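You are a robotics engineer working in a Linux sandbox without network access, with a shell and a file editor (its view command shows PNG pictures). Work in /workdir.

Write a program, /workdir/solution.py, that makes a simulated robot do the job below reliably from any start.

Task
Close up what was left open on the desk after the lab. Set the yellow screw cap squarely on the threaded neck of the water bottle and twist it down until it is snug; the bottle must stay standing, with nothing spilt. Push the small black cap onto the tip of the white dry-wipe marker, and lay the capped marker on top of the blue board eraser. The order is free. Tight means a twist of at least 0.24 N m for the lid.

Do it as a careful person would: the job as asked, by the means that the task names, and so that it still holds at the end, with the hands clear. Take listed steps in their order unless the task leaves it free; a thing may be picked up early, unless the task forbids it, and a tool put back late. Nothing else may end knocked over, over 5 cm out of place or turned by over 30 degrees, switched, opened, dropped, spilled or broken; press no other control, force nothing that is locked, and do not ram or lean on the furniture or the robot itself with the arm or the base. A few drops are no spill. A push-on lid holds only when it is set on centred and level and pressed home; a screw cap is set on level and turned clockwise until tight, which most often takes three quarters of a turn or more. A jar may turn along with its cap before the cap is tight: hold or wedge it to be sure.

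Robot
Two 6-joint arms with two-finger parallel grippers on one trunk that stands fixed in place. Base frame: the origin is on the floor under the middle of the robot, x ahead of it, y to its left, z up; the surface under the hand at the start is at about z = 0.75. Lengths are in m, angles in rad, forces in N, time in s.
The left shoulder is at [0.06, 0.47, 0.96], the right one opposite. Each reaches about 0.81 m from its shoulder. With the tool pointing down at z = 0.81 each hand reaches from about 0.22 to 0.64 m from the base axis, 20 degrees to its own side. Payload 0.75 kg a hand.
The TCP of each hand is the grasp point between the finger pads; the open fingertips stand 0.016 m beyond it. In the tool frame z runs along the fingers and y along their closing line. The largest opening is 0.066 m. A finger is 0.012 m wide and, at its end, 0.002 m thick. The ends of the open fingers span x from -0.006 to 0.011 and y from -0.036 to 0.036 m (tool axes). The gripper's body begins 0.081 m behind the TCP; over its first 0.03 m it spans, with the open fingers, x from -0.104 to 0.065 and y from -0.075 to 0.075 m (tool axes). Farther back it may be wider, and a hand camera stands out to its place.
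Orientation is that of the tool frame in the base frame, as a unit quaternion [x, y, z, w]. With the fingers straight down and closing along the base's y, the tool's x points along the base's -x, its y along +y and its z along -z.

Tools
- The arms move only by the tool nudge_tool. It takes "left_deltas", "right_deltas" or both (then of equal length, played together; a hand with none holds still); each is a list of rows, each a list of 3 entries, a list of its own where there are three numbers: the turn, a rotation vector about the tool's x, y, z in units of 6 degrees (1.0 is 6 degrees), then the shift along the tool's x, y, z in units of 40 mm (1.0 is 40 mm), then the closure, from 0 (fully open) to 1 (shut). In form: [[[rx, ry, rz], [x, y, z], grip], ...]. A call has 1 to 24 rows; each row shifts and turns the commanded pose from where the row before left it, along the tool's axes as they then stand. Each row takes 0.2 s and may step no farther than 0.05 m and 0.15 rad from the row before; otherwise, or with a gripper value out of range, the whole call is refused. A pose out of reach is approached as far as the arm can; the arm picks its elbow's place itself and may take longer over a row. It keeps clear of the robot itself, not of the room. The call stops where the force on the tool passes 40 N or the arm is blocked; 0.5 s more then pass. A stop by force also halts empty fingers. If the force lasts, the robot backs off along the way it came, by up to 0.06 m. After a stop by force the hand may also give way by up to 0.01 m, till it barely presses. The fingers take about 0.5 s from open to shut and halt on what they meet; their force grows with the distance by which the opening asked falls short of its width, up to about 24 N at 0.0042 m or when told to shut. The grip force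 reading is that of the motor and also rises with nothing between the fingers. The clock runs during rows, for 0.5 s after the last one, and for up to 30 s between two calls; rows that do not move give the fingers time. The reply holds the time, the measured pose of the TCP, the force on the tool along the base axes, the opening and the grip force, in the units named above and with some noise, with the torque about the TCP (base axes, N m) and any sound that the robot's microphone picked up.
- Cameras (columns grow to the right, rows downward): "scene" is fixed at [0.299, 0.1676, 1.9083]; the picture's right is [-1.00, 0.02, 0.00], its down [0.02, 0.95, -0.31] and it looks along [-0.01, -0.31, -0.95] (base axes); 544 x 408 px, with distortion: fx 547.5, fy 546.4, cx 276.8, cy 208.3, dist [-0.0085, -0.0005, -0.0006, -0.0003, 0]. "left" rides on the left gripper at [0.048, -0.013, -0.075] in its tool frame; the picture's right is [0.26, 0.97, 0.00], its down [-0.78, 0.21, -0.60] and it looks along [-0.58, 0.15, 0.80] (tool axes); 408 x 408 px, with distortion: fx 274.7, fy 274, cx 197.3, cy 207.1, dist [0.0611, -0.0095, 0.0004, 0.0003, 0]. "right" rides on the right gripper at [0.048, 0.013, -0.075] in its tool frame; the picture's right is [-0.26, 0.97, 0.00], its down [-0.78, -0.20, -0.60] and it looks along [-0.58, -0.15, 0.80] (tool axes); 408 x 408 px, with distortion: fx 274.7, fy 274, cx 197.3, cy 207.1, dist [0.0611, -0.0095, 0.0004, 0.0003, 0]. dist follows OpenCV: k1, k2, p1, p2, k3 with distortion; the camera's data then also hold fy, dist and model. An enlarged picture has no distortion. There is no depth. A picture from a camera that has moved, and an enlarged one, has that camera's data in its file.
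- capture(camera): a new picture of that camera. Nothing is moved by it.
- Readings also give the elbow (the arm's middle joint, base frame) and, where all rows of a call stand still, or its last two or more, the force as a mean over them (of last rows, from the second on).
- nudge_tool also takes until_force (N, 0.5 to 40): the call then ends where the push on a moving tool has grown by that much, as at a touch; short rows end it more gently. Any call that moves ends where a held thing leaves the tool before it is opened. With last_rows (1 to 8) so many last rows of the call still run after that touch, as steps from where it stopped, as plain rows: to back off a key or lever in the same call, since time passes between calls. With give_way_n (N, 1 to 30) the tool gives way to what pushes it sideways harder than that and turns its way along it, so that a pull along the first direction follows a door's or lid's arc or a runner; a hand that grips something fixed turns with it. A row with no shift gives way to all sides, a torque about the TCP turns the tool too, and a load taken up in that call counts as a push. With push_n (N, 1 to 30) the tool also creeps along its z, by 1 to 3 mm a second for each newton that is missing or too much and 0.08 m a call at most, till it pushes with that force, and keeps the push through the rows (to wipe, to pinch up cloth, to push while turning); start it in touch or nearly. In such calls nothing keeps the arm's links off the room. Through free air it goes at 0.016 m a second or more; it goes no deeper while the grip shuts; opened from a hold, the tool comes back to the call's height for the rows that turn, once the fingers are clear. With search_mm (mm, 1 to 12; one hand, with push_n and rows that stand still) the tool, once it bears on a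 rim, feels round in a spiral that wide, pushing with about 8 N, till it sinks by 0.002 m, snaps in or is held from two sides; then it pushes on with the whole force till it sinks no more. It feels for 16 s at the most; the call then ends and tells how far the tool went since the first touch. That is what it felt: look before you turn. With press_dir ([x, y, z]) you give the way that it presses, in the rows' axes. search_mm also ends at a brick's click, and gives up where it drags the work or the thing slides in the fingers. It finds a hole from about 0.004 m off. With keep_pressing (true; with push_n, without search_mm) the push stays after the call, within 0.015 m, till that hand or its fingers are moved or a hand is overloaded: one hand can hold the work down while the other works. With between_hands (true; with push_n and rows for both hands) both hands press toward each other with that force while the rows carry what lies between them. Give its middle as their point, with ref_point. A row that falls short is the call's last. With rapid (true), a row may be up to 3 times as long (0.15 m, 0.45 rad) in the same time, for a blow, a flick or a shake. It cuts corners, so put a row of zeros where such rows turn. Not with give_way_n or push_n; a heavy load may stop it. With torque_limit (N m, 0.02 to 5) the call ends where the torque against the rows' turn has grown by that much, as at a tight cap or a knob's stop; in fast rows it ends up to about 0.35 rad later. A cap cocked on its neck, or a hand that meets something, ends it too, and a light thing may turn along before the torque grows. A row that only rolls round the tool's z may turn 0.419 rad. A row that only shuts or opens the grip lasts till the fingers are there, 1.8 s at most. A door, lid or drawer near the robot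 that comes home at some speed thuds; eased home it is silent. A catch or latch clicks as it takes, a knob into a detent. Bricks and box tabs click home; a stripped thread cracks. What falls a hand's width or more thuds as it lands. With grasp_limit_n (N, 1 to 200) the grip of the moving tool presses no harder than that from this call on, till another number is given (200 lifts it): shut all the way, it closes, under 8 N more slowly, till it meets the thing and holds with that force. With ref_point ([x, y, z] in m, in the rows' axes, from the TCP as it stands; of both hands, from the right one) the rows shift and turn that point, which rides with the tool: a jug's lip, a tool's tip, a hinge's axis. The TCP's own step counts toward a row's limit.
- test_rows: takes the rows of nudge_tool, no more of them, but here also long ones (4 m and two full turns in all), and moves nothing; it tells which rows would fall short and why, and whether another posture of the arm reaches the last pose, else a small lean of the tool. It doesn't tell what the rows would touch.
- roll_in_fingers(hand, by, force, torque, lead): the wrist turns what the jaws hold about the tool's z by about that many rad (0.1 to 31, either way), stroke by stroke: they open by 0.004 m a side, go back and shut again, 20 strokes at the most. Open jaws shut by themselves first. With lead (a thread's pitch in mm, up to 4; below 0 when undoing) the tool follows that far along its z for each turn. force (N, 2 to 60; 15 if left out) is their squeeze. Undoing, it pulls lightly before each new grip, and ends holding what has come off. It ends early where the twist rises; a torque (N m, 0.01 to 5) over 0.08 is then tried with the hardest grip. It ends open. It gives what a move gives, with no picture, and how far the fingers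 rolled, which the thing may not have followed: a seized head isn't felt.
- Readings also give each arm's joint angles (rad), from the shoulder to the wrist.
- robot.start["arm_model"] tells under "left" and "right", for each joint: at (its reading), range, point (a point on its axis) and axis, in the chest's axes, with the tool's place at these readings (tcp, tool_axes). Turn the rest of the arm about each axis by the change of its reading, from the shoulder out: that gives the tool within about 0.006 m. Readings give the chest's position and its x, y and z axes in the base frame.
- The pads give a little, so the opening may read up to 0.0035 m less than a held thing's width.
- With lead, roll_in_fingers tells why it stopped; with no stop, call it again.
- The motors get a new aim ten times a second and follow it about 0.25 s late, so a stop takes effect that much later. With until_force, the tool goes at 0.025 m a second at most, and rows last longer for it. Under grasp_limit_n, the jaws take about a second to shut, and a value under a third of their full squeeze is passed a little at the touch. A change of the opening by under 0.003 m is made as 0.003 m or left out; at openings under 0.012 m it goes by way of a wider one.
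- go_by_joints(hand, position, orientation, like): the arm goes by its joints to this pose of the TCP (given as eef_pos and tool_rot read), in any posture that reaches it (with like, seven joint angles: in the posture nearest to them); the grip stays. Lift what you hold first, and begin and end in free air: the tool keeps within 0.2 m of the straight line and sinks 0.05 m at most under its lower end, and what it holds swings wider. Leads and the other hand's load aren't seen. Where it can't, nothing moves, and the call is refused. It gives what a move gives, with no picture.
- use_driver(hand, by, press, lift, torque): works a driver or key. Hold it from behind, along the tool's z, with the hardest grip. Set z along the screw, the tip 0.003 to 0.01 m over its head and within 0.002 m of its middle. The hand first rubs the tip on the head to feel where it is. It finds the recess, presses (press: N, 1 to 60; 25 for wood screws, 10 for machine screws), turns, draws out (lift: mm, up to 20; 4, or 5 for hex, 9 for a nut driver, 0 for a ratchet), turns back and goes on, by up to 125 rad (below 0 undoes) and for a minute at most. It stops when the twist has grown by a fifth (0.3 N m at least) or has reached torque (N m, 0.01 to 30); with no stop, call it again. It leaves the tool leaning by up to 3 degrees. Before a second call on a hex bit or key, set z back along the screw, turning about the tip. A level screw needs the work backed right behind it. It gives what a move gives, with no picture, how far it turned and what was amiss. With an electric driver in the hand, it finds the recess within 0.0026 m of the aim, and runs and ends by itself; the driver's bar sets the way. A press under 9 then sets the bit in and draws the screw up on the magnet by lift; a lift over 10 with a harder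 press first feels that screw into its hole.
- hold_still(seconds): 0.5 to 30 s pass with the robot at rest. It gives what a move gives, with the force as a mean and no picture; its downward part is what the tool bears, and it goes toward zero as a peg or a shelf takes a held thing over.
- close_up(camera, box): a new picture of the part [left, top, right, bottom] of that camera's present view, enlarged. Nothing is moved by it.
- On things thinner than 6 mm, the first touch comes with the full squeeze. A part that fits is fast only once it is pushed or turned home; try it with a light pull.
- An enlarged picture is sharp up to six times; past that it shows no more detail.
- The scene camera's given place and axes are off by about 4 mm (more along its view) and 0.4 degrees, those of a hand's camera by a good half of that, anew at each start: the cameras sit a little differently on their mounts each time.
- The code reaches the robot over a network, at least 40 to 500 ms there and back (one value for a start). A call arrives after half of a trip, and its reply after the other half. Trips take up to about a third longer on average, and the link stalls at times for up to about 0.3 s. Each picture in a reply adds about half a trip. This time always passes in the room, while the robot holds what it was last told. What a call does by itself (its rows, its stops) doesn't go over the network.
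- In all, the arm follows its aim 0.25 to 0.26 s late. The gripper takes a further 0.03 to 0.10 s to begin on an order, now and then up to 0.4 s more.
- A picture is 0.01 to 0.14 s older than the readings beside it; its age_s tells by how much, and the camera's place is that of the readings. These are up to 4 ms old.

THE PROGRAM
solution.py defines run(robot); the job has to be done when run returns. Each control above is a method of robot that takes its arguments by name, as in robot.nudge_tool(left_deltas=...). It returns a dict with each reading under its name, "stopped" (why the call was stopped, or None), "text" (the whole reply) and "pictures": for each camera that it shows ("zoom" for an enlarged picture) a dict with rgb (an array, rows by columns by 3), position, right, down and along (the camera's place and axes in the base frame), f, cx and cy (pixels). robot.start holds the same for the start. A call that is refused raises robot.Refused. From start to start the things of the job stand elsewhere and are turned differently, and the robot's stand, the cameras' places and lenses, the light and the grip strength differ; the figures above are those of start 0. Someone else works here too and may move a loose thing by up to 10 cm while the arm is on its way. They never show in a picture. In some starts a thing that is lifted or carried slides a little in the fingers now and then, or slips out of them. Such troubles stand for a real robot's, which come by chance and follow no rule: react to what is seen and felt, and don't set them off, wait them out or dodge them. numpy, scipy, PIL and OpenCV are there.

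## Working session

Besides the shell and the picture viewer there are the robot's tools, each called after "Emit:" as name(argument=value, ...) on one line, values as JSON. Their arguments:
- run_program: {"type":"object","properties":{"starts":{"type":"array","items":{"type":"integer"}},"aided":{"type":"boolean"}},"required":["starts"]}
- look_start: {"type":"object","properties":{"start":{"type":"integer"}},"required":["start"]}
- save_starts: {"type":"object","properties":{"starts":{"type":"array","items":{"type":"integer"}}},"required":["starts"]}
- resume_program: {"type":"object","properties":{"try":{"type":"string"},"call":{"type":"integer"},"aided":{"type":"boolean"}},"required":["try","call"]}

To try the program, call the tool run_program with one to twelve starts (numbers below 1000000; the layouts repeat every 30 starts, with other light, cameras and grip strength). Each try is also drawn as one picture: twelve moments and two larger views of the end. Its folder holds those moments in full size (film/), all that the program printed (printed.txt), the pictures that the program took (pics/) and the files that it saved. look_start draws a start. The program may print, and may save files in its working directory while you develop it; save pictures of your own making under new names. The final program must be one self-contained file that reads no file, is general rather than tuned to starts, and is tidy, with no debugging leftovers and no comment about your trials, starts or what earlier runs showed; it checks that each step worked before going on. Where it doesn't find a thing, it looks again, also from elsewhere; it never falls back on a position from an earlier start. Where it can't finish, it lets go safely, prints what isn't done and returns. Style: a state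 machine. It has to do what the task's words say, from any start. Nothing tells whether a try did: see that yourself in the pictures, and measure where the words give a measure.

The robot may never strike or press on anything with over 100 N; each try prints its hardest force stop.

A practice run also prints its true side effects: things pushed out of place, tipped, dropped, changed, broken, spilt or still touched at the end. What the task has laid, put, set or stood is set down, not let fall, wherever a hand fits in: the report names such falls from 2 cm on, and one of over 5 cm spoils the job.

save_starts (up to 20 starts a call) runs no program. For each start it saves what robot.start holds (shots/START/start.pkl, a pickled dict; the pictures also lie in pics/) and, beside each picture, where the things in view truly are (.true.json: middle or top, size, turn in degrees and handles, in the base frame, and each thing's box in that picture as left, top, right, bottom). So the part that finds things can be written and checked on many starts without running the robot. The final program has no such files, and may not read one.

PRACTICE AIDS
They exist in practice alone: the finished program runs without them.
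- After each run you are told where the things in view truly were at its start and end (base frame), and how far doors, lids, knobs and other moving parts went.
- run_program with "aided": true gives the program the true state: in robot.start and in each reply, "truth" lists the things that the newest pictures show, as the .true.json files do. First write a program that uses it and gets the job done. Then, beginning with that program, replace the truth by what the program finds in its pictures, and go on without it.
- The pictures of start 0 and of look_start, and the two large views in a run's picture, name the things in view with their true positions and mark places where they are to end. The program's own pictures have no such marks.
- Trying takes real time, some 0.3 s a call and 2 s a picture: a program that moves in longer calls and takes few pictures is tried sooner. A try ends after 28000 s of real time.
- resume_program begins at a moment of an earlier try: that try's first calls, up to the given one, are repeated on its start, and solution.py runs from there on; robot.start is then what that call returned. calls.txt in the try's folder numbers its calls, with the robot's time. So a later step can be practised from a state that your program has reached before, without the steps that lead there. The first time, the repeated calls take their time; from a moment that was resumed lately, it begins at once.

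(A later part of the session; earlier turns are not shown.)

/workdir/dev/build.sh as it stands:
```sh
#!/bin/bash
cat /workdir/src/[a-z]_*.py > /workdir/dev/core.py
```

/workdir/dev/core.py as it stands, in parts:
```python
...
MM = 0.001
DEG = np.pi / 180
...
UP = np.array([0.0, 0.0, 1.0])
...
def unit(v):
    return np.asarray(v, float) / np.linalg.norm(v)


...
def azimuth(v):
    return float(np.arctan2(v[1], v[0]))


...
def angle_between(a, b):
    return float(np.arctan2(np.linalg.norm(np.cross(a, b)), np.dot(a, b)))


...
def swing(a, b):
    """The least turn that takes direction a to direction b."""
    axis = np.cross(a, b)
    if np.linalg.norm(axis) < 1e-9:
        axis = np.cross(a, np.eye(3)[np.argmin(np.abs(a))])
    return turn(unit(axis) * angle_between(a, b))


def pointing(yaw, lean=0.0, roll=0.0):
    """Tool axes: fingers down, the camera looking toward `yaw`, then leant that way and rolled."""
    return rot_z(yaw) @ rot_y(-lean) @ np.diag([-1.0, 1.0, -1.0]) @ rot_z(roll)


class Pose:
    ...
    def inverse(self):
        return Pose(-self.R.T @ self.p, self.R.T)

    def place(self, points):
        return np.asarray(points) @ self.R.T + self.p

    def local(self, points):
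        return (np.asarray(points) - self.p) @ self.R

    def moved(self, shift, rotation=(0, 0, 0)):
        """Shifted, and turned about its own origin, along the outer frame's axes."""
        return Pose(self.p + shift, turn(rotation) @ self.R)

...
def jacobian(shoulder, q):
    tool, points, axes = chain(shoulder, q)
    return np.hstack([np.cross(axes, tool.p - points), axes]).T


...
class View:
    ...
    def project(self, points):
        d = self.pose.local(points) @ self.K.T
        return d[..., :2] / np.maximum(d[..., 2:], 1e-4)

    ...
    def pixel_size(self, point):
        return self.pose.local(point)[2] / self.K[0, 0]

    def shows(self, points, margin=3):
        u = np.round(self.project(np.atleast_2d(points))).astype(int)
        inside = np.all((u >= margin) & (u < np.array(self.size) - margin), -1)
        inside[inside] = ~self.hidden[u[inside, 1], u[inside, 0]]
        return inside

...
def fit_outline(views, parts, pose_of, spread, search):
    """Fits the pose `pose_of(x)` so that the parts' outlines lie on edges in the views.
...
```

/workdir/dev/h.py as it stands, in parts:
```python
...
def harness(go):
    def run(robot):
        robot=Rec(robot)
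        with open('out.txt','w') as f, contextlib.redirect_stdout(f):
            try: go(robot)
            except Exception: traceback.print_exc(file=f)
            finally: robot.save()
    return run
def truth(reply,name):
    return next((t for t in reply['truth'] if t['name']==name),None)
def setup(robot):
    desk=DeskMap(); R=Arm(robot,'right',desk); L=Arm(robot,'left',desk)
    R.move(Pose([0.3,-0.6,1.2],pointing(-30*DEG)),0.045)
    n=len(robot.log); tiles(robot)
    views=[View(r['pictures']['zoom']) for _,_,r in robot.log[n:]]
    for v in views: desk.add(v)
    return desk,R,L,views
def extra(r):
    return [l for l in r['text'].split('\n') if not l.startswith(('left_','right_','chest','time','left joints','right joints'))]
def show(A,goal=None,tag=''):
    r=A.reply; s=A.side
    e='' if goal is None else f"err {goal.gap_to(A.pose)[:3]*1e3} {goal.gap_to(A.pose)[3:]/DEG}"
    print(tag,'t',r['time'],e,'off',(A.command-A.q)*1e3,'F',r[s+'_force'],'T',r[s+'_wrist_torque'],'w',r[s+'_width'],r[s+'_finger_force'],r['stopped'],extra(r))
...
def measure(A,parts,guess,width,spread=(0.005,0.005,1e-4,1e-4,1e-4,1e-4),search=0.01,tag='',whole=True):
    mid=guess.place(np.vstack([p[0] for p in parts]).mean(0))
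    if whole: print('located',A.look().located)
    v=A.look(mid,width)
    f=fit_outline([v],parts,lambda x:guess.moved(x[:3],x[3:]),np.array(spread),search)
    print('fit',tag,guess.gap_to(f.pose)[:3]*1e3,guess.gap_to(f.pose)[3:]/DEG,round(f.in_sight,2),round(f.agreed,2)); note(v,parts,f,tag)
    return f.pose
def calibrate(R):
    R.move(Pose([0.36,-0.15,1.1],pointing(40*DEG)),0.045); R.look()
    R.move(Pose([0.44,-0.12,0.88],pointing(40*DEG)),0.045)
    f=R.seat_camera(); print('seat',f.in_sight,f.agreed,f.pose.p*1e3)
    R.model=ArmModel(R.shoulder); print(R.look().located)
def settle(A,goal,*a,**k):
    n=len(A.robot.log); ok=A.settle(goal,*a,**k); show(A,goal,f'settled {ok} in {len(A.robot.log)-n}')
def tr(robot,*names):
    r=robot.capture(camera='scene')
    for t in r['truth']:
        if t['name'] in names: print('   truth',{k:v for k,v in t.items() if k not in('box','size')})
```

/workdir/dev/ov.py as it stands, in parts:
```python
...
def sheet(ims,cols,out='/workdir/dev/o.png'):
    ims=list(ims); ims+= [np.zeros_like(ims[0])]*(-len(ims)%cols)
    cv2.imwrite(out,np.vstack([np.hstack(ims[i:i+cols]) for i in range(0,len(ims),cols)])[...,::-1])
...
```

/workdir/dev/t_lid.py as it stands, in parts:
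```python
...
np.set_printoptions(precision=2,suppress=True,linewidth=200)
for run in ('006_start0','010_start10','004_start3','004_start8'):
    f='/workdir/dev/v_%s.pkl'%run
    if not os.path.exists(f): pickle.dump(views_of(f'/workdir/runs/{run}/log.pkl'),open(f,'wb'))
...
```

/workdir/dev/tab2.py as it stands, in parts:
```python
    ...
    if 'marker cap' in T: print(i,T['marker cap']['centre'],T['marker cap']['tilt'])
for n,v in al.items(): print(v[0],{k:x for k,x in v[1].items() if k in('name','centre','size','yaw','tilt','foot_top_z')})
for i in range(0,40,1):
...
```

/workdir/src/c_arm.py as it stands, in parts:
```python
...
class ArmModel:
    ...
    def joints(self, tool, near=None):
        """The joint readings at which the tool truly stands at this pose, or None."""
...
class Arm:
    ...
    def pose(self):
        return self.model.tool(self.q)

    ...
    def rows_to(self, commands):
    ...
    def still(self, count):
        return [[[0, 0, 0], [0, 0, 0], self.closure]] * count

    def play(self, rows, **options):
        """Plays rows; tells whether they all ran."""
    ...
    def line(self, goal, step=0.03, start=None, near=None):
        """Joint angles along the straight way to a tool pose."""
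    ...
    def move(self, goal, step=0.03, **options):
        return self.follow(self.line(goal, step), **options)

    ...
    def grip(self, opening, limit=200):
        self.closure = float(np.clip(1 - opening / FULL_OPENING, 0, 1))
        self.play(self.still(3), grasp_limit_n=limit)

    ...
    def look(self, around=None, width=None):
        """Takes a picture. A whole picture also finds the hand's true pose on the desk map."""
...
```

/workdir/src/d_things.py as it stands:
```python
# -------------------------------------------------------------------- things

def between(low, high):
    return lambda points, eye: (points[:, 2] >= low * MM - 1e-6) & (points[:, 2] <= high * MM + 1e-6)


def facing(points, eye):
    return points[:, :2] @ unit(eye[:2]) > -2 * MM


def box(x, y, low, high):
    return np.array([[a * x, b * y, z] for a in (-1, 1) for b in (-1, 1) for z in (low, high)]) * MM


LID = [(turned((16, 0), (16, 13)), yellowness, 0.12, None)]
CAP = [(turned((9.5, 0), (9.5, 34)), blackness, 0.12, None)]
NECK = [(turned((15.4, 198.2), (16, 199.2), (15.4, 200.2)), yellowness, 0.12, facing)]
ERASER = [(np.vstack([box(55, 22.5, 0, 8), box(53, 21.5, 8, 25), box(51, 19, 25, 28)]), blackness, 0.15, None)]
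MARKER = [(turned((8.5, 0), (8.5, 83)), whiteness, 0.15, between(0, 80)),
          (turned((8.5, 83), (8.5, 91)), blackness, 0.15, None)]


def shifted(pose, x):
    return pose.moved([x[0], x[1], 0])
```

```bash
cd /workdir; sed -i 's/^LID = .*/LID = [(turned((15.7, 0), (15.35, 11.2), (14, 12.7)), yellowness, 0.12, None)]/' src/d_things.py; bash dev/build.sh
cat > solution.py <<'E'
import sys; sys.path.insert(0,'/workdir/dev')
from h import *
def go(robot):
    desk,R,L,views=setup(robot)
    T={t['name']:t for t in robot.start['truth']}
    calibrate(R)
    G=lambda n:Pose([*T[n]['centre'][:2],0.75])
    lid,bottle=G('lid'),G('water bottle')
    R.move(Pose([0.36,-0.15,1.05],pointing(40*DEG)),0.045)
    yb=azimuth(bottle.p-R.shoulder)
    R.move(Pose(bottle.p+[0,0,0.27],pointing(yb)),0.045)
    bottle=measure(R,NECK,bottle,0.07,search=0.015,tag='neck')
    D=pointing(70*DEG)
    R.move(Pose(lid.p+[0.01,0.01,0.28],D),0.045); R.move(Pose(lid.p+[0,0,0.11],D),0.03)
    lid=measure(R,LID,lid,0.08,search=0.015,tag='lid')
    R.grip(0.05); R.move(Pose(lid.p+[0,0,0.045],D))
    lid=measure(R,LID,lid,0.06,search=0.004,tag='lid')
    goal=Pose(lid.p+[0,0,0.019]-0.002*D[:,0],D)
    R.move(goal.moved([0,0,0.004]),0.008); settle(R,goal,0.7*MM)
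    R.grip(0); show(R,goal,'gripped'); held=R.pose.inverse()@lid; print('held',held.p*1e3,held.axis)
    R.move(goal.moved([0,0,0.03]),0.01)
    S=(0.002,0.002,0.0007,0.03,0.03,1e-4)
    held=R.pose.inverse()@measure(R,LID,R.pose@held,0.06,S,0.004,'held'); print('held',held.p*1e3,held.axis)
    R.move(Pose(lid.p+[0,0,0.27],D),0.03)
    def over(h,yaw,off=(0,0)):
        Rt=pointing(yaw); Rt=swing(Rt@held.axis,UP)@Rt
        return Pose(bottle.p+[off[0]*MM,off[1]*MM,h]-Rt@held.p,Rt)
    y0=yb+150*DEG
    R.move(over(0.24,yb),0.03); R.look(); R.move(over(0.24,y0),0.03)
    H=lambda:((R.pose@held).p-bottle.p)*1e3
    def dip(d):
        c=R.command.copy(); lever=-jacobian(R.shoulder,R.q)[2,1]
        c[1]=R.q[1]+d/lever+R.lead[1,1]
        R.play(R.rows_to([(R.command+c)/2,c])+R.still(1))
    for off in ((0,0),(1,0),(-1.5,0),(0,1.5),(0,-1.5),(2,0),(-2.5,0),(0,2.2),(0,-2.2),(0,0),(0,0)):
        R.move(over(0.228,y0),0.01)
        bottle=measure(R,NECK,bottle,0.06,search=0.004,tag='neck',whole=off==(0,0))
        R.move(over(0.2165,y0,off),0.004); settle(R,over(0.216,y0,off),0.45*MM,loose=UP)
        print('OFF',off,'hover',H())
        dip(H()[2]*MM-0.211); a=H(); dip(0.005); print('    dip',a,H(),R.force); tr(robot,'lid','water bottle')
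    yaw=y0
    if H()[2]>210.5: R.move(over(0.228,y0),0.01); return
    for i in range(15):
        h=H()[2]*MM; yaw-=20*DEG
        R.move(over(h,yaw),0.03,push=-UP*6,torque_limit=0.5); show(R,over(h,yaw),f'turn {(y0-yaw)/DEG:.0f} {H()}')
        tr(robot,'lid','water bottle')
        if R.reply['stopped']: break
    R.look((R.pose@held).p,0.07)
    R.move(R.pose,free=False); R.grip(0.06); R.move(R.pose.moved([0,0,0.06])); R.look(bottle.p+[0,0,0.205],0.07)
run=harness(go)
E
```

```text
(no output)
```

Emit:
run_program(starts=[10], aided=true)

```text
start 10: the program ran to its end; ended at 213 s after 211 calls; force stops 0; side effects: none; picture: runs/011_start10/film.png
truly, at the start (base frame, m): dry-wipe marker middle [0.541, -0.073, 0.758], turned -45.0 degrees; board eraser middle [0.257, -0.19, 0.764], turned 152.0 degrees; water bottle middle [0.459, -0.274, 0.856], turned -173.0 degrees; microphone mute key middle [0.264, -0.54, 0.925], slid to -0.0 (shut 0.0, open 0.002); microphone head middle [0.264, -0.54, 0.87], turned to -0.0 degrees (shut 0.0, open 35.0); lid middle [0.24, -0.311, 0.756], turned -45.0 degrees; desk microphone middle [0.264, -0.54, 0.8], turned -45.0 degrees; kit leaflet middle [0.386, -0.443, 0.751], its own corners [[0.296, -0.453, 0.75], [0.366, -0.531, 0.751], [0.476, -0.432, 0.75], [0.406, -0.354, 0.75]], 100% lying open; monitor screen middle [0.565, -0.657, 1.033], turned to -0.0 degrees (shut 0.0, open 15.0); microphone cord middle [0.398, -0.617, 0.781]; phone home key middle [0.503, -0.433, 0.761], slid to -0.0 (shut 0.0, open 0.002); pen middle [0.534, -0.489, 0.765], turned -42.0 degrees; white bottle cap middle [0.301, -0.654, 0.76], turned -45.0 degrees; blue toy car middle [0.172, -0.649, 0.762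], turned -146.0 degrees; mobile phone middle [0.55, -0.479, 0.755], turned -45.0 degrees; marker cap middle [0.383, -0.128, 0.767], turned -45.0 degrees
truly, at the end (base frame, m): dry-wipe marker middle [0.541, -0.073, 0.758], turned -45.0 degrees; board eraser middle [0.257, -0.19, 0.764], turned 152.0 degrees; water bottle middle [0.452, -0.283, 0.856], turned 143.0 degrees; lid middle [0.452, -0.283, 0.96], turned 124.0 degrees; phone home key middle [0.503, -0.433, 0.761], slid to -0.0 (shut 0.0, open 0.002); marker cap middle [0.383, -0.128, 0.767], turned -45.0 degrees; kit leaflet middle [0.386, -0.443, 0.751], its own corners [[0.296, -0.453, 0.75], [0.366, -0.531, 0.751], [0.476, -0.432, 0.75], [0.406, -0.354, 0.75]], 100% lying open; microphone mute key middle [0.264, -0.54, 0.925], slid to -0.0 (shut 0.0, open 0.002); pen middle [0.534, -0.489, 0.765], turned -42.0 degrees; mobile phone middle [0.55, -0.479, 0.755], turned -45.0 degrees; microphone head middle [0.264, -0.54, 0.87], turned to -0.0 degrees (shut 0.0, open 35.0); white bead middle [0.622, -0.43, 0.753], turned 115.0 degrees; sticky note middle [0.728, -0.459, 0.866], turned -45.0 degrees; sticky note leaf middle [0.718, -0.45, 0.839], its own corners [[0.729, -0.409, 0.817], [0.678, -0.46, 0.817], [0.702, -0.484, 0.866], [0.753, -0.433, 0.866]], 61% lying open; monitor screen middle [0.565, -0.657, 1.033], turned to -0.0 degrees (shut 0.0, open 15.0); desk microphone middle [0.264, -0.54, 0.8], turned -45.0 degrees
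truly, parts that move: microphone mute key slides from 0 (shut) to 2 (open) mm: -0 at the start, -0 to -0 on the way, -0 at the end; microphone head turns from 0 (shut) to 35 (open) degrees: -0 at the start, -0 to -0 on the way, -0 at the end; monitor screen turns from 0 (shut) to 15 (open) degrees: -0 at the start, -0 to -0 on the way, -0 at the end; phone home key slides from 0 (shut) to 2 (open) mm: -0 at the start, -0 to -0 on the way, -0 at the end; top left desk drawer slides from 0 (shut) to 400 (open) mm: 0 at the start, 0 to 0 on the way, 0 at the end; middle left desk drawer slides from 0 (shut) to 400 (open) mm: 0 at the start, 0 to 0 on the way, 0 at the end; top right desk drawer slides from 0 (shut) to 400 (open) mm: 0 at the start, 0 to 0 on the way, 0 at the end; middle right desk drawer slides from 0 (shut) to 400 (open) mm: 0 at the start, 0 to 0 on the way, 0 at the end
```

```bash
cd /workdir; cat runs/011_start10/out.txt | sed "s/'name': //; s/'centre': //; s/'foot_top_z'/z/; s/water bottle/B/" | cut -c1-215 | grep -v "^settled\|^located" | awk '/truth/{printf "%s", $0; next}{printf "\n%s",$0}' | sed 's/   truth//g'
```

```text
seat 1.0 1.0 [-0.41  0.47  1.2 ]
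True
fit neck [-0.18 -6.6   0.09] [ 0. -0. -0.] 1.0 0.95
fit lid [-1.42 -8.92  0.08] [-0.  0. -0.] 1.0 0.98
fit lid [ 0.02 -0.11  0.16] [-0. -0. -0.] 1.0 0.98
gripped t 30.5 err [-0.55 -0.39  0.02] [-0.16  0.1   0.02] off [ 5.29  7.52 11.04 17.19 -6.68 -9.39] F [3.3, 0.0, 7.0] T [-0.13, 0.07, 0.0] w 0.0306 30.2 None []
held [ 1.38 -0.39 19.03] [ 0.  0. -1.]
fit held [-0.68 -0.6   0.54] [-0.62  0.14  0.  ] 0.72 0.99
held [ 2.17  0.04 18.48] [-0.01  0.   -1.  ]
fit neck [-0.72 -0.85  0.01] [-0.  0. -0.] 1.0 0.83
OFF (0, 0) hover [  0.52  -0.12 216.71]
    dip [  0.77   0.17 210.71] [  1.78   0.87 208.13] [-14.1  -5.6  -0.6] {'B', [0.46, -0.273, 0.857], 'yaw': -172.0, 'tilt': 0, z: [0.75, 0.963]} {'lid', [0.46, -0.273, 0.963], 'yaw': 61.0, 'tilt': 0, z: [0.956, 0.97]}
fit neck [-1.79 -1.25  0.01] [ 0. -0. -0.] 0.96 0.08
OFF (1, 0) hover [  1.35  -0.18 216.52]
    dip [  0.64  -0.17 214.53] [  0.61  -0.11 214.51] [-1.5 -0.5 10.3] {'B', [0.452, -0.281, 0.856], 'yaw': -172.0, 'tilt': 0, z: [0.75, 0.963]} {'lid', [0.457, -0.275, 0.97], 'yaw': 61.0, 'tilt': 0, z: [0.963, 0.976]}
fit neck [-0.73 -0.5   0.  ] [ 0. -0.  0.] 1.0 0.09
OFF (-1.5, 0) hover [ -1.2   -0.2  216.89]
    dip [ -1.38   0.36 214.42] [ -1.3    0.36 214.43] [-8.4 -3.3  6.2] {'B', [0.452, -0.281, 0.856], 'yaw': -172.0, 'tilt': 0, z: [0.75, 0.963]} {'lid', [0.455, -0.275, 0.969], 'yaw': 61.0, 'tilt': 0, z: [0.963, 0.976]}
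fit neck [-1.15 -0.87  0.01] [ 0. -0.  0.] 0.97 0.08
OFF (0, 1.5) hover [ -0.46   1.53 215.38]
    dip [ -0.48   1.53 214.66] [ -0.44   1.54 214.64] [-7.  -2.1  6.2] {'B', [0.452, -0.281, 0.857], 'yaw': -172.0, 'tilt': 0, z: [0.75, 0.963]} {'lid', [0.454, -0.275, 0.97], 'yaw': 61.0, 'tilt': 0, z: [0.963, 0.976]}
fit neck [-1.45 -1.09  0.  ] [ 0. -0.  0.] 1.0 0.13
OFF (0, -1.5) hover [  0.82  -1.47 217.65]
    dip [  0.35  -0.98 214.69] [  0.23  -0.95 214.69] [-13.5  -6.8   1.8] {'B', [0.452, -0.281, 0.857], 'yaw': -172.0, 'tilt': 0, z: [0.75, 0.963]} {'lid', [0.454, -0.279, 0.969], 'yaw': 61.0, 'tilt': 0, z: [0.963, 0.976]}
fit neck [-0.66 -0.37 -0.01] [ 0. -0.  0.] 1.0 0.15
OFF (2, 0) hover [  2.3   -0.1  214.63]
    dip [  0.62  -1.69 214.56] [  0.89  -1.63 214.53] [-9.  -2.8  4.6] {'B', [0.452, -0.282, 0.857], 'yaw': -172.0, 'tilt': 0, z: [0.75, 0.963]} {'lid', [0.454, -0.28, 0.969], 'yaw': 61.0, 'tilt': 1, z: [0.963, 0.976]}
fit neck [-0.59 -1.2  -0.02] [ 0. -0. -0.] 1.0 0.19
OFF (-2.5, 0) hover [ -2.71  -0.05 216.63]
    dip [ -3.42   0.29 214.45] [ -3.09   0.52 214.38] [-0.8  0.  11.6] {'B', [0.452, -0.281, 0.857], 'yaw': -172.0, 'tilt': 0, z: [0.75, 0.963]} {'lid', [0.449, -0.278, 0.97], 'yaw': 61.0, 'tilt': 0, z: [0.963, 0.976]}
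fit neck [-0.37 -1.89  0.02] [-0.  0. -0.] 1.0 0.87
OFF (0, 2.2) hover [  0.52   2.94 214.36]
    dip [  0.6    2.8  214.31] [  0.79   2.86 214.27] [-7.5 -3.3  7.1] {'B', [0.452, -0.281, 0.856], 'yaw': -172.0, 'tilt': 0, z: [0.75, 0.963]} {'lid', [0.453, -0.278, 0.969], 'yaw': 61.0, 'tilt': 0, z: [0.963, 0.976]}
fit neck [-0.07 -0.03  0.03] [-0.  0.  0.] 1.0 0.87
OFF (0, -2.2) hover [  0.27  -2.28 217.42]
    dip [ -0.25  -1.98 214.33] [ -0.27  -1.93 214.26] [-13.   -4.7   3.1] {'B', [0.452, -0.281, 0.856], 'yaw': -172.0, 'tilt': 0, z: [0.75, 0.963]} {'lid', [0.451, -0.283, 0.97], 'yaw': 61.0, 'tilt': 0, z: [0.963, 0.976]}
fit neck [ 0.07 -0.31  0.03] [-0.  0. -0.] 1.0 0.86
OFF (0, 0) hover [ -0.02  -0.04 214.34]
    dip [  0.01   0.19 214.47] [  0.05  -0.38 209.88] [3.6 2.3 6.5] {'B', [0.452, -0.281, 0.857], 'yaw': -172.0, 'tilt': 0, z: [0.75, 0.963]} {'lid', [0.452, -0.281, 0.965], 'yaw': 61.0, 'tilt': 1, z: [0.958, 0.971]}
fit neck [-0.33 -0.2   0.03] [-0.  0.  0.] 1.0 0.86
OFF (0, 0) hover [  0.32  -0.36 215.42]
    dip [ -0.67  -0.36 210.73] [ -1.09   0.09 208.2 ] [1.8 0.5 9.3] {'B', [0.45, -0.282, 0.857], 'yaw': -171.0, 'tilt': 1, z: [0.75, 0.964]} {'lid', [0.45, -0.281, 0.963], 'yaw': 62.0, 'tilt': 1, z: [0.956, 0.97]}
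turn 20 [  1.91   0.08 207.92] t 184.8 err [ 1.95  0.21 -0.28] [-0.45  0.14  0.33] off [  0.64   2.74  23.18   0.54 -16.04   6.18] F [9.2, 2.6, 17.1] T [-0.21, 0.44, 0.16] w 0.0306 29.8 None [] {'B', [0.451, -0.282, 0.857], 'yaw': -171.0, 'tilt': 1, z: [0.75, 0.964]} {'lid', [0.453, -0.281, 0.963], 'yaw': 42.0, 'tilt': 1, z: [0.956, 0.97]}
turn 40 [  1.62  -1.13 207.54] t 186.5 err [ 1.63 -0.95 -0.4 ] [-0.62  0.06  0.49] off [ -2.76   5.27  19.07   3.77 -14.41   9.02] F [9.9, 4.7, 19.7] T [-0.41, 0.68, 0.17] w 0.0306 29.8 None [] {'B', [0.451, -0.282, 0.857], 'yaw': -173.0, 'tilt': 1, z: [0.75, 0.964]} {'lid', [0.453, -0.282, 0.963], 'yaw': 22.0, 'tilt': 1, z: [0.956, 0.97]}
turn 60 [  1.76  -0.77 207.13] t 188.2 err [ 1.74 -0.63 -0.42] [-0.46 -0.05  0.2 ] off [ -2.51   6.45  17.34   1.94 -10.8    4.46] F [9.8, 5.2, 17.7] T [-0.42, 0.55, 0.21] w 0.0306 29.6 None [] {'B', [0.453, -0.281, 0.857], 'yaw': -180.0, 'tilt': 1, z: [0.75, 0.964]} {'lid', [0.453, -0.282, 0.963], 'yaw': 2.0, 'tilt': 1, z: [0.956, 0.969]}
turn 80 [  1.71   0.24 206.92] t 189.9 err [ 1.66  0.33 -0.23] [-0.28 -0.15  0.11] off [-3.66  7.48 16.52 -0.11 -7.92  2.22] F [2.7, 2.6, 13.9] T [-0.29, 0.14, 0.12] w 0.0306 30.0 None [] {'B', [0.453, -0.28, 0.857], 'yaw': 177.0, 'tilt': 1, z: [0.75, 0.964]} {'lid', [0.454, -0.281, 0.962], 'yaw': -18.0, 'tilt': 1, z: [0.956, 0.969]}
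turn 100 [  1.88   0.33 207.09] t 191.6 err [1.81 0.43 0.16] [-0.31 -0.18  0.4 ] off [-4.03  7.26 18.19  0.65 -9.07  6.7 ] F [4.0, 3.9, 14.9] T [-0.34, 0.48, 0.17] w 0.0306 30.1 None [] {'B', [0.454, -0.28, 0.857], 'yaw': 174.0, 'tilt': 1, z: [0.75, 0.964]} {'lid', [0.454, -0.281, 0.962], 'yaw': -38.0, 'tilt': 1, z: [0.956, 0.969]}
turn 120 [  2.07   0.25 206.94] t 193.3 err [ 1.99  0.33 -0.15] [-0.24 -0.21  0.42] off [-3.22  7.36 16.97 -0.15 -6.79  8.07] F [10.4, 4.4, 16.0] T [-0.44, 0.47, 0.18] w 0.0306 30.3 None [] {'B', [0.455, -0.281, 0.857], 'yaw': 170.0, 'tilt': 1, z: [0.75, 0.964]} {'lid', [0.454, -0.282, 0.962], 'yaw': -57.0, 'tilt': 1, z: [0.955, 0.969]}
turn 140 [  2.11   0.54 206.72] t 195.0 err [ 2.08  0.57 -0.22] [-0.04 -0.08  0.3 ] off [-1.73  6.25 18.36 -4.16 -7.72  8.29] F [8.7, 4.5, 14.3] T [-0.24, 0.45, 0.19] w 0.0306 29.4 None [] {'B', [0.455, -0.281, 0.857], 'yaw': 168.0, 'tilt': 1, z: [0.75, 0.964]} {'lid', [0.454, -0.282, 0.962], 'yaw': -77.0, 'tilt': 1, z: [0.955, 0.969]}
turn 160 [  2.86   0.67 206.33] t 196.7 err [ 2.79  0.68 -0.39] [-0.02 -0.2   0.12] off [-1.3   5.26 19.21 -8.28 -5.41  5.19] F [5.2, 3.6, 12.2] T [0.3, 0.32, 0.12] w 0.0306 30.2 None [] {'B', [0.455, -0.282, 0.857], 'yaw': 165.0, 'tilt': 0, z: [0.75, 0.963]} {'lid', [0.455, -0.282, 0.962], 'yaw': -97.0, 'tilt': 1, z: [0.955, 0.968]}
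turn 180 [  3.88   0.25 206.07] t 198.4 err [ 3.77  0.29 -0.25] [-0.1  -0.34  0.14] off [-0.17  3.96 21.56 -3.87 -4.07  5.83] F [12.4, 5.6, 16.5] T [0.03, 0.23, 0.1] w 0.0306 29.6 None [] {'B', [0.455, -0.283, 0.857], 'yaw': 165.0, 'tilt': 0, z: [0.75, 0.963]} {'lid', [0.455, -0.282, 0.961], 'yaw': -117.0, 'tilt': 0, z: [0.955, 0.968]}
turn 200 [  3.85  -0.35 205.95] t 200.1 err [ 3.73 -0.3  -0.11] [-0.14 -0.37  0.09] off [ 3.95  5.18 20.18  0.37  3.47  5.59] F [18.4, 5.7, 17.5] T [0.07, 0.06, 0.08] w 0.0306 29.4 None [] {'B', [0.455, -0.283, 0.857], 'yaw': 164.0, 'tilt': 0, z: [0.75, 0.963]} {'lid', [0.455, -0.283, 0.961], 'yaw': -137.0, 'tilt': 0, z: [0.955, 0.968]}
turn 220 [  3.59  -1.37 205.51] t 201.8 err [ 3.5  -1.25 -0.42] [-0.37 -0.28  0.16] off [ 4.3   4.9  19.51  3.64  1.2   6.48] F [11.3, 3.1, 14.4] T [0.17, -0.28, 0.03] w 0.0306 29.7 None [] {'B', [0.455, -0.284, 0.857], 'yaw': 161.0, 'tilt': 0, z: [0.75, 0.963]} {'lid', [0.455, -0.284, 0.961], 'yaw': -157.0, 'tilt': 0, z: [0.954, 0.967]}
turn 240 [  3.59  -1.56 205.48] t 203.5 err [ 3.5  -1.42 -0.02] [-0.39 -0.33  0.53] off [ 4.39  5.89 19.32  4.39  0.57 12.91] F [12.6, 3.7, 15.3] T [-0.24, -0.18, 0.09] w 0.0306 30.1 None [] {'B', [0.455, -0.284, 0.857], 'yaw': 161.0, 'tilt': 0, z: [0.75, 0.963]} {'lid', [0.454, -0.284, 0.961], 'yaw': -176.0, 'tilt': 0, z: [0.954, 0.967]}
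turn 260 [  3.61  -1.78 205.17] t 205.2 err [ 3.52 -1.65 -0.29] [-0.38 -0.35  0.61] off [ 4.91  6.27 17.81  4.37  2.46 14.74] F [10.1, 3.3, 13.9] T [-0.21, -0.28, 0.11] w 0.0306 30.4 None [] {'B', [0.454, -0.284, 0.857], 'yaw': 161.0, 'tilt': 0, z: [0.75, 0.963]} {'lid', [0.454, -0.284, 0.96], 'yaw': 164.0, 'tilt': 0, z: [0.954, 0.967]}
turn 280 [  2.75  -2.2  204.74] t 206.9 err [ 2.72 -2.04 -0.42] [-0.49 -0.15  0.53] off [ 4.84  6.42 17.14  4.53 -1.26 13.31] F [6.3, 0.5, 14.7] T [-0.16, -0.37, 0.16] w 0.0306 29.9 None [] {'B', [0.453, -0.284, 0.857], 'yaw': 156.0, 'tilt': 0, z: [0.75, 0.963]} {'lid', [0.453, -0.284, 0.96], 'yaw': 144.0, 'tilt': 0, z: [0.954, 0.967]}
turn 300 [  1.89  -1.47 204.79] t 208.6 err [ 1.87 -1.35  0.06] [-0.43 -0.12  0.86] off [ 3.04  8.42 15.83  3.33 -4.56 17.46] F [7.5, 2.1, 16.3] T [-0.27, 0.3, 0.3] w 0.0306 29.9 None [] {'B', [0.452, -0.283, 0.856], 'yaw': 143.0, 'tilt': 0, z: [0.75, 0.963]} {'lid', [0.452, -0.283, 0.96], 'yaw': 124.0, 'tilt': 0, z: [0.954, 0.967]}
```

```bash
cd /workdir; cat > solution.py <<'E'
import sys; sys.path.insert(0,'/workdir/dev')
from h import *
def go(robot):
    desk,R,L,views=setup(robot)
    T={t['name']:t for t in robot.start['truth']}
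    calibrate(R)
    G=lambda n:Pose([*T[n]['centre'][:2],0.75])
    lid,bottle=G('lid'),G('water bottle')
    R.move(Pose([0.36,-0.15,1.05],pointing(40*DEG)),0.045)
    yb=azimuth(bottle.p-R.shoulder)
    R.move(Pose(bottle.p+[0,0,0.27],pointing(yb)),0.045)
    bottle=measure(R,NECK,bottle,0.07,search=0.015,tag='neck')
    D=pointing(70*DEG)
    R.move(Pose(lid.p+[0.01,0.01,0.28],D),0.045); R.move(Pose(lid.p+[0,0,0.11],D),0.03)
    lid=measure(R,LID,lid,0.08,search=0.015,tag='lid')
    R.grip(0.05); R.move(Pose(lid.p+[0,0,0.045],D))
    lid=measure(R,LID,lid,0.06,search=0.004,tag='lid')
    goal=Pose(lid.p+[0,0,0.019]-0.0035*D[:,0],D)
    R.move(goal.moved([0,0,0.004]),0.008); settle(R,goal,0.7*MM)
    R.grip(0); show(R,goal,'gripped'); held=R.pose.inverse()@lid; print('held',held.p*1e3,held.axis)
    R.move(goal.moved([0,0,0.03]),0.01)
    S=(0.002,0.002,0.0003,0.02,0.02,1e-4)
    held=R.pose.inverse()@measure(R,LID,R.pose@held,0.06,S,0.004,'held'); print('held',held.p*1e3,held.axis)
    R.move(Pose(lid.p+[0,0,0.27],D),0.03)
    def over(h,yaw,off=(0,0)):
        Rt=pointing(yaw); Rt=swing(Rt@held.axis,UP)@Rt
        return Pose(bottle.p+[off[0]*MM,off[1]*MM,h]-Rt@held.p,Rt)
    y0=yb+160*DEG
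    R.move(over(0.24,yb),0.03); R.look(); R.move(over(0.24,y0+8*DEG),0.03)
    for i in range(4):
        R.move(over(0.24,y0+(6-2*i)*DEG)); show(R,None,'free')
    H=lambda:((R.pose@held).p-bottle.p)*1e3
    def dip(d):
        c=R.command.copy(); lever=-jacobian(R.shoulder,R.q)[2,1]
        c[1]=R.q[1]+d/lever+R.lead[1,1]
        R.play(R.rows_to([(R.command+c)/2,c])+R.still(1))
    for k in range(4):
        R.move(over(0.228,y0),0.01)
        bottle=measure(R,NECK,bottle,0.06,search=0.004,tag='neck',whole=True)
        R.move(over(0.218,y0),0.004); settle(R,over(0.2175,y0),0.45*MM,loose=UP)
        print('hover',H())
        dip(H()[2]*MM-0.211); a=H(); print('    dip',a,R.force); tr(robot,'lid','water bottle')
        if a[2]<212.5: break
    else: return
    def bear(yaw,push,gain=0.6):
        q=R.model.joints(over(H()[2]*MM,yaw),R.q)
        load=jacobian(R.shoulder,q)[:3].T@(-UP*push)/R.STIFFNESS
        c=R.command+gain*(q-R.q)+load-R.load
        c[1]=R.q[1]+R.lead[1,1]+load[1]; c[5]=q[5]; R.load=load
        ok=R.play(R.rows_to([(R.command+c)/2,c])+R.still(2))
        t=robot.capture(camera='scene'); b,l=truth(t,'water bottle'),truth(t,'lid')
        r=R.reply
        print(f'turn {(y0-yaw)/DEG:4.0f} push {push} H',H(),'off',((R.command-R.q)*1e3).round(),'F',R.force,'Tz',r['right_wrist_torque'][2],r['right_width'],
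              *( [b['centre'][:2],b['yaw'],b['tilt'],'lid',l['foot_top_z'][0],l['yaw'],l['tilt'],'rel',(b['yaw']-l['yaw'])%360] if b and l else []),r['stopped'],extra(r))
        return ok
    yaw=y0
    for p in (3,6,9): bear(yaw,p)
    for i in range(10):
        yaw-=20*DEG; bear(yaw,10)
    for p in (14,18,22,22): bear(yaw,p)
    for i in range(24):
        yaw-=5*DEG
        if not bear(yaw,22): break
    for p in (15,8,0): bear(yaw+2*DEG,p)
    R.look((R.pose@held).p,0.07)
    R.grip(0.06); R.move(R.pose.moved([0,0,0.06])); R.look(bottle.p+[0,0,0.205],0.07)
run=harness(go)
E
```

```text
(no output)
```

Emit:
run_program(starts=[10], aided=true)

```text
start 10: the program ran to its end; ended at 134 s after 133 calls; force stops 1, the hardest at 40 N; side effects: none; picture: runs/012_start10/film.png
truly, at the start (base frame, m): dry-wipe marker middle [0.541, -0.073, 0.758], turned -45.0 degrees; board eraser middle [0.257, -0.19, 0.764], turned 152.0 degrees; water bottle middle [0.459, -0.274, 0.856], turned -173.0 degrees; microphone mute key middle [0.264, -0.54, 0.925], slid to -0.0 (shut 0.0, open 0.002); microphone head middle [0.264, -0.54, 0.87], turned to -0.0 degrees (shut 0.0, open 35.0); lid middle [0.24, -0.311, 0.756], turned -45.0 degrees; desk microphone middle [0.264, -0.54, 0.8], turned -45.0 degrees; kit leaflet middle [0.386, -0.443, 0.751], its own corners [[0.296, -0.453, 0.75], [0.366, -0.531, 0.751], [0.476, -0.432, 0.75], [0.406, -0.354, 0.75]], 100% lying open; monitor screen middle [0.565, -0.657, 1.033], turned to -0.0 degrees (shut 0.0, open 15.0); microphone cord middle [0.398, -0.617, 0.781]; phone home key middle [0.503, -0.433, 0.761], slid to -0.0 (shut 0.0, open 0.002); pen middle [0.534, -0.489, 0.765], turned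 -42.0 degrees; white bottle cap middle [0.301, -0.654, 0.76], turned -45.0 degrees; blue toy car middle [0.172, -0.649, 0.762], turned -146.0 degrees; mobile phone middle [0.55, -0.479, 0.755], turned -45.0 degrees; marker cap middle [0.383, -0.128, 0.767], turned -45.0 degrees
truly, at the end (base frame, m): dry-wipe marker middle [0.541, -0.073, 0.758], turned -45.0 degrees; board eraser middle [0.257, -0.19, 0.764], turned 152.0 degrees; water bottle middle [0.456, -0.271, 0.856], turned 149.0 degrees; lid middle [0.456, -0.271, 0.96], turned 145.0 degrees; marker cap middle [0.383, -0.128, 0.767], turned -45.0 degrees; phone home key middle [0.503, -0.433, 0.761], slid to -0.0 (shut 0.0, open 0.002); kit leaflet middle [0.386, -0.443, 0.751], its own corners [[0.296, -0.453, 0.75], [0.366, -0.531, 0.751], [0.476, -0.432, 0.75], [0.406, -0.354, 0.75]], 100% lying open; microphone mute key middle [0.264, -0.54, 0.925], slid to -0.0 (shut 0.0, open 0.002); pen middle [0.534, -0.489, 0.765], turned -42.0 degrees; mobile phone middle [0.55, -0.479, 0.755], turned -45.0 degrees; white bead middle [0.622, -0.43, 0.753], turned 115.0 degrees; microphone head middle [0.264, -0.54, 0.87], turned to -0.0 degrees (shut 0.0, open 35.0); white bead middle [0.657, -0.4, 0.753], turned -45.0 degrees; white bead middle [0.649, -0.416, 0.753], turned 35.0 degrees; sticky note middle [0.728, -0.459, 0.866], turned -45.0 degrees; sticky note leaf middle [0.718, -0.45, 0.839], its own corners [[0.729, -0.409, 0.817], [0.678, -0.46, 0.817], [0.702, -0.484, 0.866], [0.753, -0.433, 0.866]], 61% lying open
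truly, parts that move: microphone mute key slides from 0 (shut) to 2 (open) mm: -0 at the start, -0 to -0 on the way, -0 at the end; microphone head turns from 0 (shut) to 35 (open) degrees: -0 at the start, -0 to -0 on the way, -0 at the end; monitor screen turns from 0 (shut) to 15 (open) degrees: -0 at the start, -0 to -0 on the way, -0 at the end; phone home key slides from 0 (shut) to 2 (open) mm: -0 at the start, -0 to -0 on the way, -0 at the end; top left desk drawer slides from 0 (shut) to 400 (open) mm: 0 at the start, 0 to 0 on the way, 0 at the end; middle left desk drawer slides from 0 (shut) to 400 (open) mm: 0 at the start, 0 to 0 on the way, 0 at the end; top right desk drawer slides from 0 (shut) to 400 (open) mm: 0 at the start, 0 to 0 on the way, 0 at the end; middle right desk drawer slides from 0 (shut) to 400 (open) mm: 0 at the start, 0 to 0 on the way, 0 at the end
```

```bash
cd /workdir; cat runs/012_start10/out.txt | cut -c1-215 | grep -v "^settled\|^located" | sed 's/None \[\]//; s/  */ /g'
```

```text
seat 1.0 1.0 [-0.41 0.47 1.17]
True
fit neck [-0.32 -6.67 0.07] [ 0. -0. 0.] 1.0 0.89
fit lid [-1.16 -8.66 0.12] [-0. 0. 0.] 1.0 1.0
fit lid [-0.22 -0.35 0.16] [-0. -0. -0.] 1.0 0.99
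gripped t 30.4 err [-0.84 -0.09 0.14] [-0.05 -0.07 -0.12] off [ 2.42 9.49 6.65 18.27 -2.56 -17.76] F [2.7, 0.8, 8.4] T [0.02, 0.2, 0.04] w 0.0306 29.8 
held [ 3.12 -0.74 19.14] [ 0. -0. -1.]
fit held [-0.78 -0.72 0.54] [-0.44 -0.01 0. ] 0.73 1.0
held [ 4.06 -0.26 18.59] [-0.01 0. -1. ]
free t 45.9 off [ 0.23 -29.47 1.52 4.67 2.82 0.7 ] F [9.7, 3.7, -2.5] T [0.05, -0.39, -0.01] w 0.0306 29.9 
free t 46.9 off [ -0.53 -31.61 0.48 5.18 1.79 0.94] F [10.6, 5.1, -1.6] T [0.0, -0.13, 0.02] w 0.0306 30.6 
free t 48.0 off [ -1.38 -30.93 -7.33 3.76 1.51 2.95] F [0.6, 0.1, -6.3] T [-0.07, -0.01, 0.04] w 0.0306 30.1 
free t 49.0 off [ -1.97 -31.44 -6.78 3.96 1.09 4.57] F [3.2, 1.4, -5.8] T [-0.03, -0.03, 0.02] w 0.0306 30.2 
fit neck [-0.58 -0.75 0.03] [-0. 0. -0.] 1.0 0.85
hover [ -0.34 0. 216.58]
 dip [ 1.19 0.35 211.48] [-4.8 -2.2 2.3]
 truth {'name': 'water bottle', 'centre': [0.459, -0.274, 0.857], 'yaw': -173.0, 'tilt': 0, 'foot_top_z': [0.75, 0.963]}
 truth {'name': 'lid', 'centre': [0.46, -0.274, 0.966], 'yaw': 71.0, 'tilt': 1, 'foot_top_z': [0.959, 0.973]}
turn 0 push 3 H [ 2.21 0.66 208.66] off [ 1. 7. 9. 3. -4. -0.] F [11.1 4.2 15. ] Tz 0.07 0.0306 [0.46, -0.274] -173.0 1 lid 0.956 71.0 1 rel 116.0 
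turn 0 push 6 H [ 1.67 0.12 208.36] off [ 0. 24. 14. 1. -3. -0.] F [11.6 5.1 23. ] Tz 0.05 0.0306 [0.459, -0.274] -173.0 0 lid 0.956 71.0 0 rel 116.0 
turn 0 push 9 H [ 0.67 -0.26 208.05] off [-0. 25. 16. -1. -1. 1.] F [ 2.8 2.2 17.6] Tz -0.06 0.0306 [0.459, -0.274] -173.0 0 lid 0.956 70.0 0 rel 117.0 
turn 20 push 10 H [ 0.47 -0.29 207.79] off [-2. 21. 17. -1. 0. 3.] F [ 6.7 3.7 18.1] Tz 0.12 0.0306 [0.459, -0.274] -173.0 0 lid 0.956 50.0 0 rel 137.0 
turn 40 push 10 H [ -0.13 -1.45 207.44] off [-0. 21. 15. -1. 1. 7.] F [ 1.1 1.5 14.4] Tz 0.14 0.0306 [0.458, -0.275] -176.0 0 lid 0.956 31.0 0 rel 153.0 
turn 60 push 10 H [ -0.38 -1.79 207.17] off [-0. 21. 11. 3. 5. 5.] F [ 3.5 1.2 14.7] Tz 0.14 0.0306 [0.458, -0.276] -176.0 0 lid 0.956 11.0 0 rel 173.0 
turn 80 push 10 H [ -0.84 -2.16 207.06] off [ 0. 19. 9. 6. 4. 5.] F [-8.5 -3.3 6.6] Tz 0.07 0.0306 [0.458, -0.276] -176.0 0 lid 0.956 -9.0 0 rel 193.0 
turn 100 push 10 H [ -1.04 -1.58 206.77] off [ 0. 18. 8. 9. 3. 2.] F [-6.9 -3.6 9.1] Tz 0.11 0.0306 [0.458, -0.276] -176.0 0 lid 0.955 -30.0 0 rel 214.0 
turn 120 push 10 H [ -0.95 -1.94 206.53] off [ 3. 20. 7. 10. 1. 3.] F [-9.1 -5.1 7.2] Tz 0.09 0.0306 [0.458, -0.276] -176.0 0 lid 0.955 -50.0 0 rel 234.0 
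turn 140 push 10 H [ -1.16 -1.31 206.37] off [ 3. 20. 6. 12. -0. 5.] F [-9.6 -5.5 9.5] Tz 0.09 0.0306 [0.458, -0.276] -176.0 0 lid 0.955 -70.0 0 rel 254.0 
turn 160 push 10 H [ -1.05 -0.91 205.99] off [ 5. 20. 6. 12. -3. 8.] F [-10.7 -6.2 8.1] Tz 0.1 0.0306 [0.458, -0.275] -176.0 0 lid 0.955 -90.0 0 rel 274.0 
turn 180 push 10 H [ -0.68 -0.39 205.86] off [ 5. 21. 7. 13. -6. 3.] F [-3.6 -4.4 12.8] Tz 0.11 0.0306 [0.458, -0.275] -176.0 0 lid 0.955 -110.0 0 rel 294.0 
turn 200 push 10 H [ 0.23 -0.15 205.81] off [ 7. 21. 10. 14. -9. 4.] F [-1.4 -3.9 15. ] Tz 0.16 0.0306 [0.458, -0.275] -176.0 0 lid 0.954 -129.0 0 rel 313.0 
turn 200 push 14 H [ 0.92 -0.64 205.57] off [ 7. 28. 17. 10. -9. 4.] F [-1.5 -3. 20.8] Tz 0.13 0.0306 [0.459, -0.275] -176.0 0 lid 0.954 -130.0 0 rel 314.0 
turn 200 push 18 H [ 0.99 -0.95 205.44] off [ 8. 34. 24. 8. -11. 3.] F [10.2 1.2 29.6] Tz 0.17 0.0306 [0.459, -0.275] -177.0 0 lid 0.954 -131.0 0 rel 314.0 
turn 200 push 22 H [ 0.66 -1.46 205.39] off [ 7. 43. 28. 8. -11. 2.] F [10.4 0.3 35.2] Tz 0.21 0.0306 [0.458, -0.275] -177.0 0 lid 0.954 -131.0 0 rel 314.0 
turn 200 push 22 H [ 0.58 -1.44 205.3 ] off [ 7. 41. 29. 12. -12. -1.] F [ 7. -0.8 32.9] Tz 0.18 0.0306 [0.458, -0.275] -177.0 0 lid 0.954 -131.0 0 rel 314.0 
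turn 205 push 22 H [ 0.6 -1.13 205.29] off [ 8. 42. 28. 15. -11. 8.] F [ 4.6 -1. 30.7] Tz 0.29 0.0306 [0.458, -0.275] -177.0 0 lid 0.954 -136.0 0 rel 319.0 
turn 210 push 22 H [ 0.7 -0.97 205.13] off [ 8. 41. 27. 17. -10. 6.] F [13. 2.1 35.5] Tz 0.25 0.0306 [0.458, -0.275] -177.0 0 lid 0.954 -141.0 0 rel 324.0 
turn 215 push 22 H [ 0.54 -0.45 205.12] off [ 9. 42. 25. 18. -7. 6.] F [ 7.5 -0.7 33.1] Tz 0.26 0.0306 [0.458, -0.275] -177.0 0 lid 0.954 -145.0 0 rel 328.0 
turn 220 push 22 H [ 0.4 0.16 205.09] off [ 9. 40. 25. 17. -6. 5.] F [ 4.6 -2.6 29.8] Tz 0.26 0.0306 [0.458, -0.275] -177.0 0 lid 0.954 -151.0 0 rel 334.0 
turn 225 push 22 H [ 0.41 0.55 205.06] off [ 9. 41. 26. 15. -5. 7.] F [ 9.2 -1.6 30.8] Tz 0.25 0.0306 [0.458, -0.274] -177.0 0 lid 0.954 -155.0 0 rel 338.0 
turn 230 push 22 H [ 0.51 0.91 205.03] off [ 9. 41. 25. 14. -2. 7.] F [ 4.8 -1.6 29.3] Tz 0.17 0.0306 [0.458, -0.274] -177.0 1 lid 0.954 -161.0 0 rel 344.0 
turn 235 push 22 H [ 0.58 1.12 204.91] off [ 9. 40. 25. 12. -0. 4.] F [ 7.5 -0.6 30. ] Tz 0.1 0.0306 [0.458, -0.274] -178.0 1 lid 0.954 -166.0 1 rel 348.0 
turn 240 push 22 H [ 0.5 1.37 204.98] off [ 9. 41. 26. 9. 1. 9.] F [ 6. -1.1 29.8] Tz 0.17 0.0306 [0.458, -0.274] -178.0 1 lid 0.954 -171.0 1 rel 353.0 
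turn 245 push 22 H [ 0.42 0.73 204.73] off [ 8. 41. 27. 9. 1. 7.] F [ 1.6 -2.3 26.6] Tz 0.11 0.0306 [0.458, -0.274] -178.0 1 lid 0.954 -176.0 1 rel 358.0 
turn 250 push 22 H [ -0.01 0.9 204.78] off [ 7. 41. 28. 8. -0. 10.] F [12.8 3.5 33.3] Tz 0.25 0.0306 [0.457, -0.274] 180.0 0 lid 0.954 178.0 1 rel 2.0 
turn 255 push 22 H [ -0.94 1.23 204.65] off [ 5. 41. 28. 7. -4. 11.] F [ 6.6 -0.5 28.8] Tz 0.19 0.0306 [0.456, -0.273] 176.0 0 lid 0.954 174.0 1 rel 2.0 
turn 260 push 22 H [ -1.41 2.23 204.4 ] off [ 1. 41. 29. 6. -6. 11.] F [ 9.9 2.7 33.6] Tz 0.28 0.0306 [0.456, -0.272] 172.0 0 lid 0.954 169.0 1 rel 3.0 
turn 265 push 22 H [ -1.81 3.61 204.39] off [-4. 41. 29. 2. -7. 7.] F [10.3 5. 34.2] Tz 0.31 0.0306 [0.455, -0.27] 167.0 0 lid 0.954 164.0 0 rel 3.0 
turn 270 push 22 H [ -1.56 4.31 204.34] off [-8. 41. 30. -3. -6. 10.] F [-0.8 2.2 27.8] Tz 0.2 0.0306 [0.456, -0.269] 162.0 0 lid 0.954 159.0 0 rel 3.0 
turn 275 push 22 H [ -0.59 4.98 204.12] off [-12. 40. 31. -9. -2. 14.] F [ 8.4 6.7 31.7] Tz 0.27 0.0306 [0.457, -0.268] 158.0 0 lid 0.954 154.0 0 rel 4.0 
turn 280 push 22 H [ 0.87 3.3 204.48] off [-12. 41. 34. -12. 2. 9.] F [ 7.1 7.8 30.2] Tz 0.2 0.0306 [0.459, -0.269] 153.0 1 lid 0.954 149.0 0 rel 4.0 
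turn 285 push 22 H [ 1.41 1.79 204.68] off [0. 0. 0. 0. 0. 0.] F [-4.5 -2. -2.7] Tz -0.07 0.0306 [0.46, -0.271] 148.0 1 lid 0.954 145.0 1 rel 3.0 stopped in row 4 (right hand): the force on the tool passed its 
turn 283 push 15 H [ 1.2 0.98 204.63] off [ -4. 31. 16. -13. 4. -6.] F [ 3.6 4.1 16.7] Tz -0.14 0.0306 [0.46, -0.271] 149.0 1 lid 0.954 145.0 1 rel 4.0 None ['stops so far: 1, the hardest at 40 N']
turn 283 push 8 H [ 0.95 0.71 204.78] off [-5. 19. 7. -1. 8. -3.] F [ 3.5 3.8 10.5] Tz -0.02 0.0306 [0.46, -0.271] 149.0 1 lid 0.954 146.0 1 rel 3.0 None ['stops so far: 1, the hardest at 40 N']
turn 283 push 0 H [ -0.89 -0.98 204.69] off [-1. 5. -2. 4. 1. 5.] F [-10.1 -4.1 -5. ] Tz -0.03 0.0306 [0.457, -0.273] 149.0 1 lid 0.954 145.0 1 rel 4.0 None ['stops so far: 1, the hardest at 40 N']
```

```bash
cd /workdir/dev; cat > t_bot.py <<'E'
from ov import *
np.set_printoptions(precision=2,suppress=True,linewidth=200)
ims=[]
for run in ('004_start3','004_start8','006_start0'):
    V,T=pickle.load(open('v_%s.pkl'%run,'rb'))
    c=np.array(T['water bottle']['centre']); g=Pose([c[0],c[1],0.75])
    for v in V:
        m=g.place([0,0,0.12])
        if v.pose.local(m)[2]<0.03 or not v.shows(m)[0]: continue
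        a=np.degrees(angle_between(v.pose.p-m,UP))
        if a<45: continue
        print(run,v.i,v.cam,round(a),round(v.pixel_size(m)*1e3,2))
        f=fit_outline([v],NECK,lambda x:g.moved([x[0],x[1],0]),np.array([.01,.01]),0.012); gg=f.pose
        e=unit(np.cross(UP,v.pose.p-m)); s=3
        X,Z=np.meshgrid(np.arange(-50*s,50*s)/s*MM,np.arange(230*s,-10*s,-1)/s*MM)
        u=v.project(gg.p+X[...,None]*e+Z[...,None]*UP).astype(np.float32)
        im=cv2.remap(v.rgb,u[...,0],u[...,1],cv2.INTER_CUBIC)
        for h in range(0,230,20): cv2.line(im,(0,(230-h)*s),(20,(230-h)*s),(255,0,0),1); cv2.putText(im,str(h),(0,(230-h)*s-2),0,0.4,(255,0,0))
        for x in range(-40,41,10): cv2.line(im,((50+x)*s,0),((50+x)*s,12),(255,0,0),1)
        ims.append(im)
sheet(ims[:6],min(6,len(ims)))
E
python3 t_bot.py
```

```text
004_start3 79 left 87 1.55
004_start8 79 left 87 1.49
```

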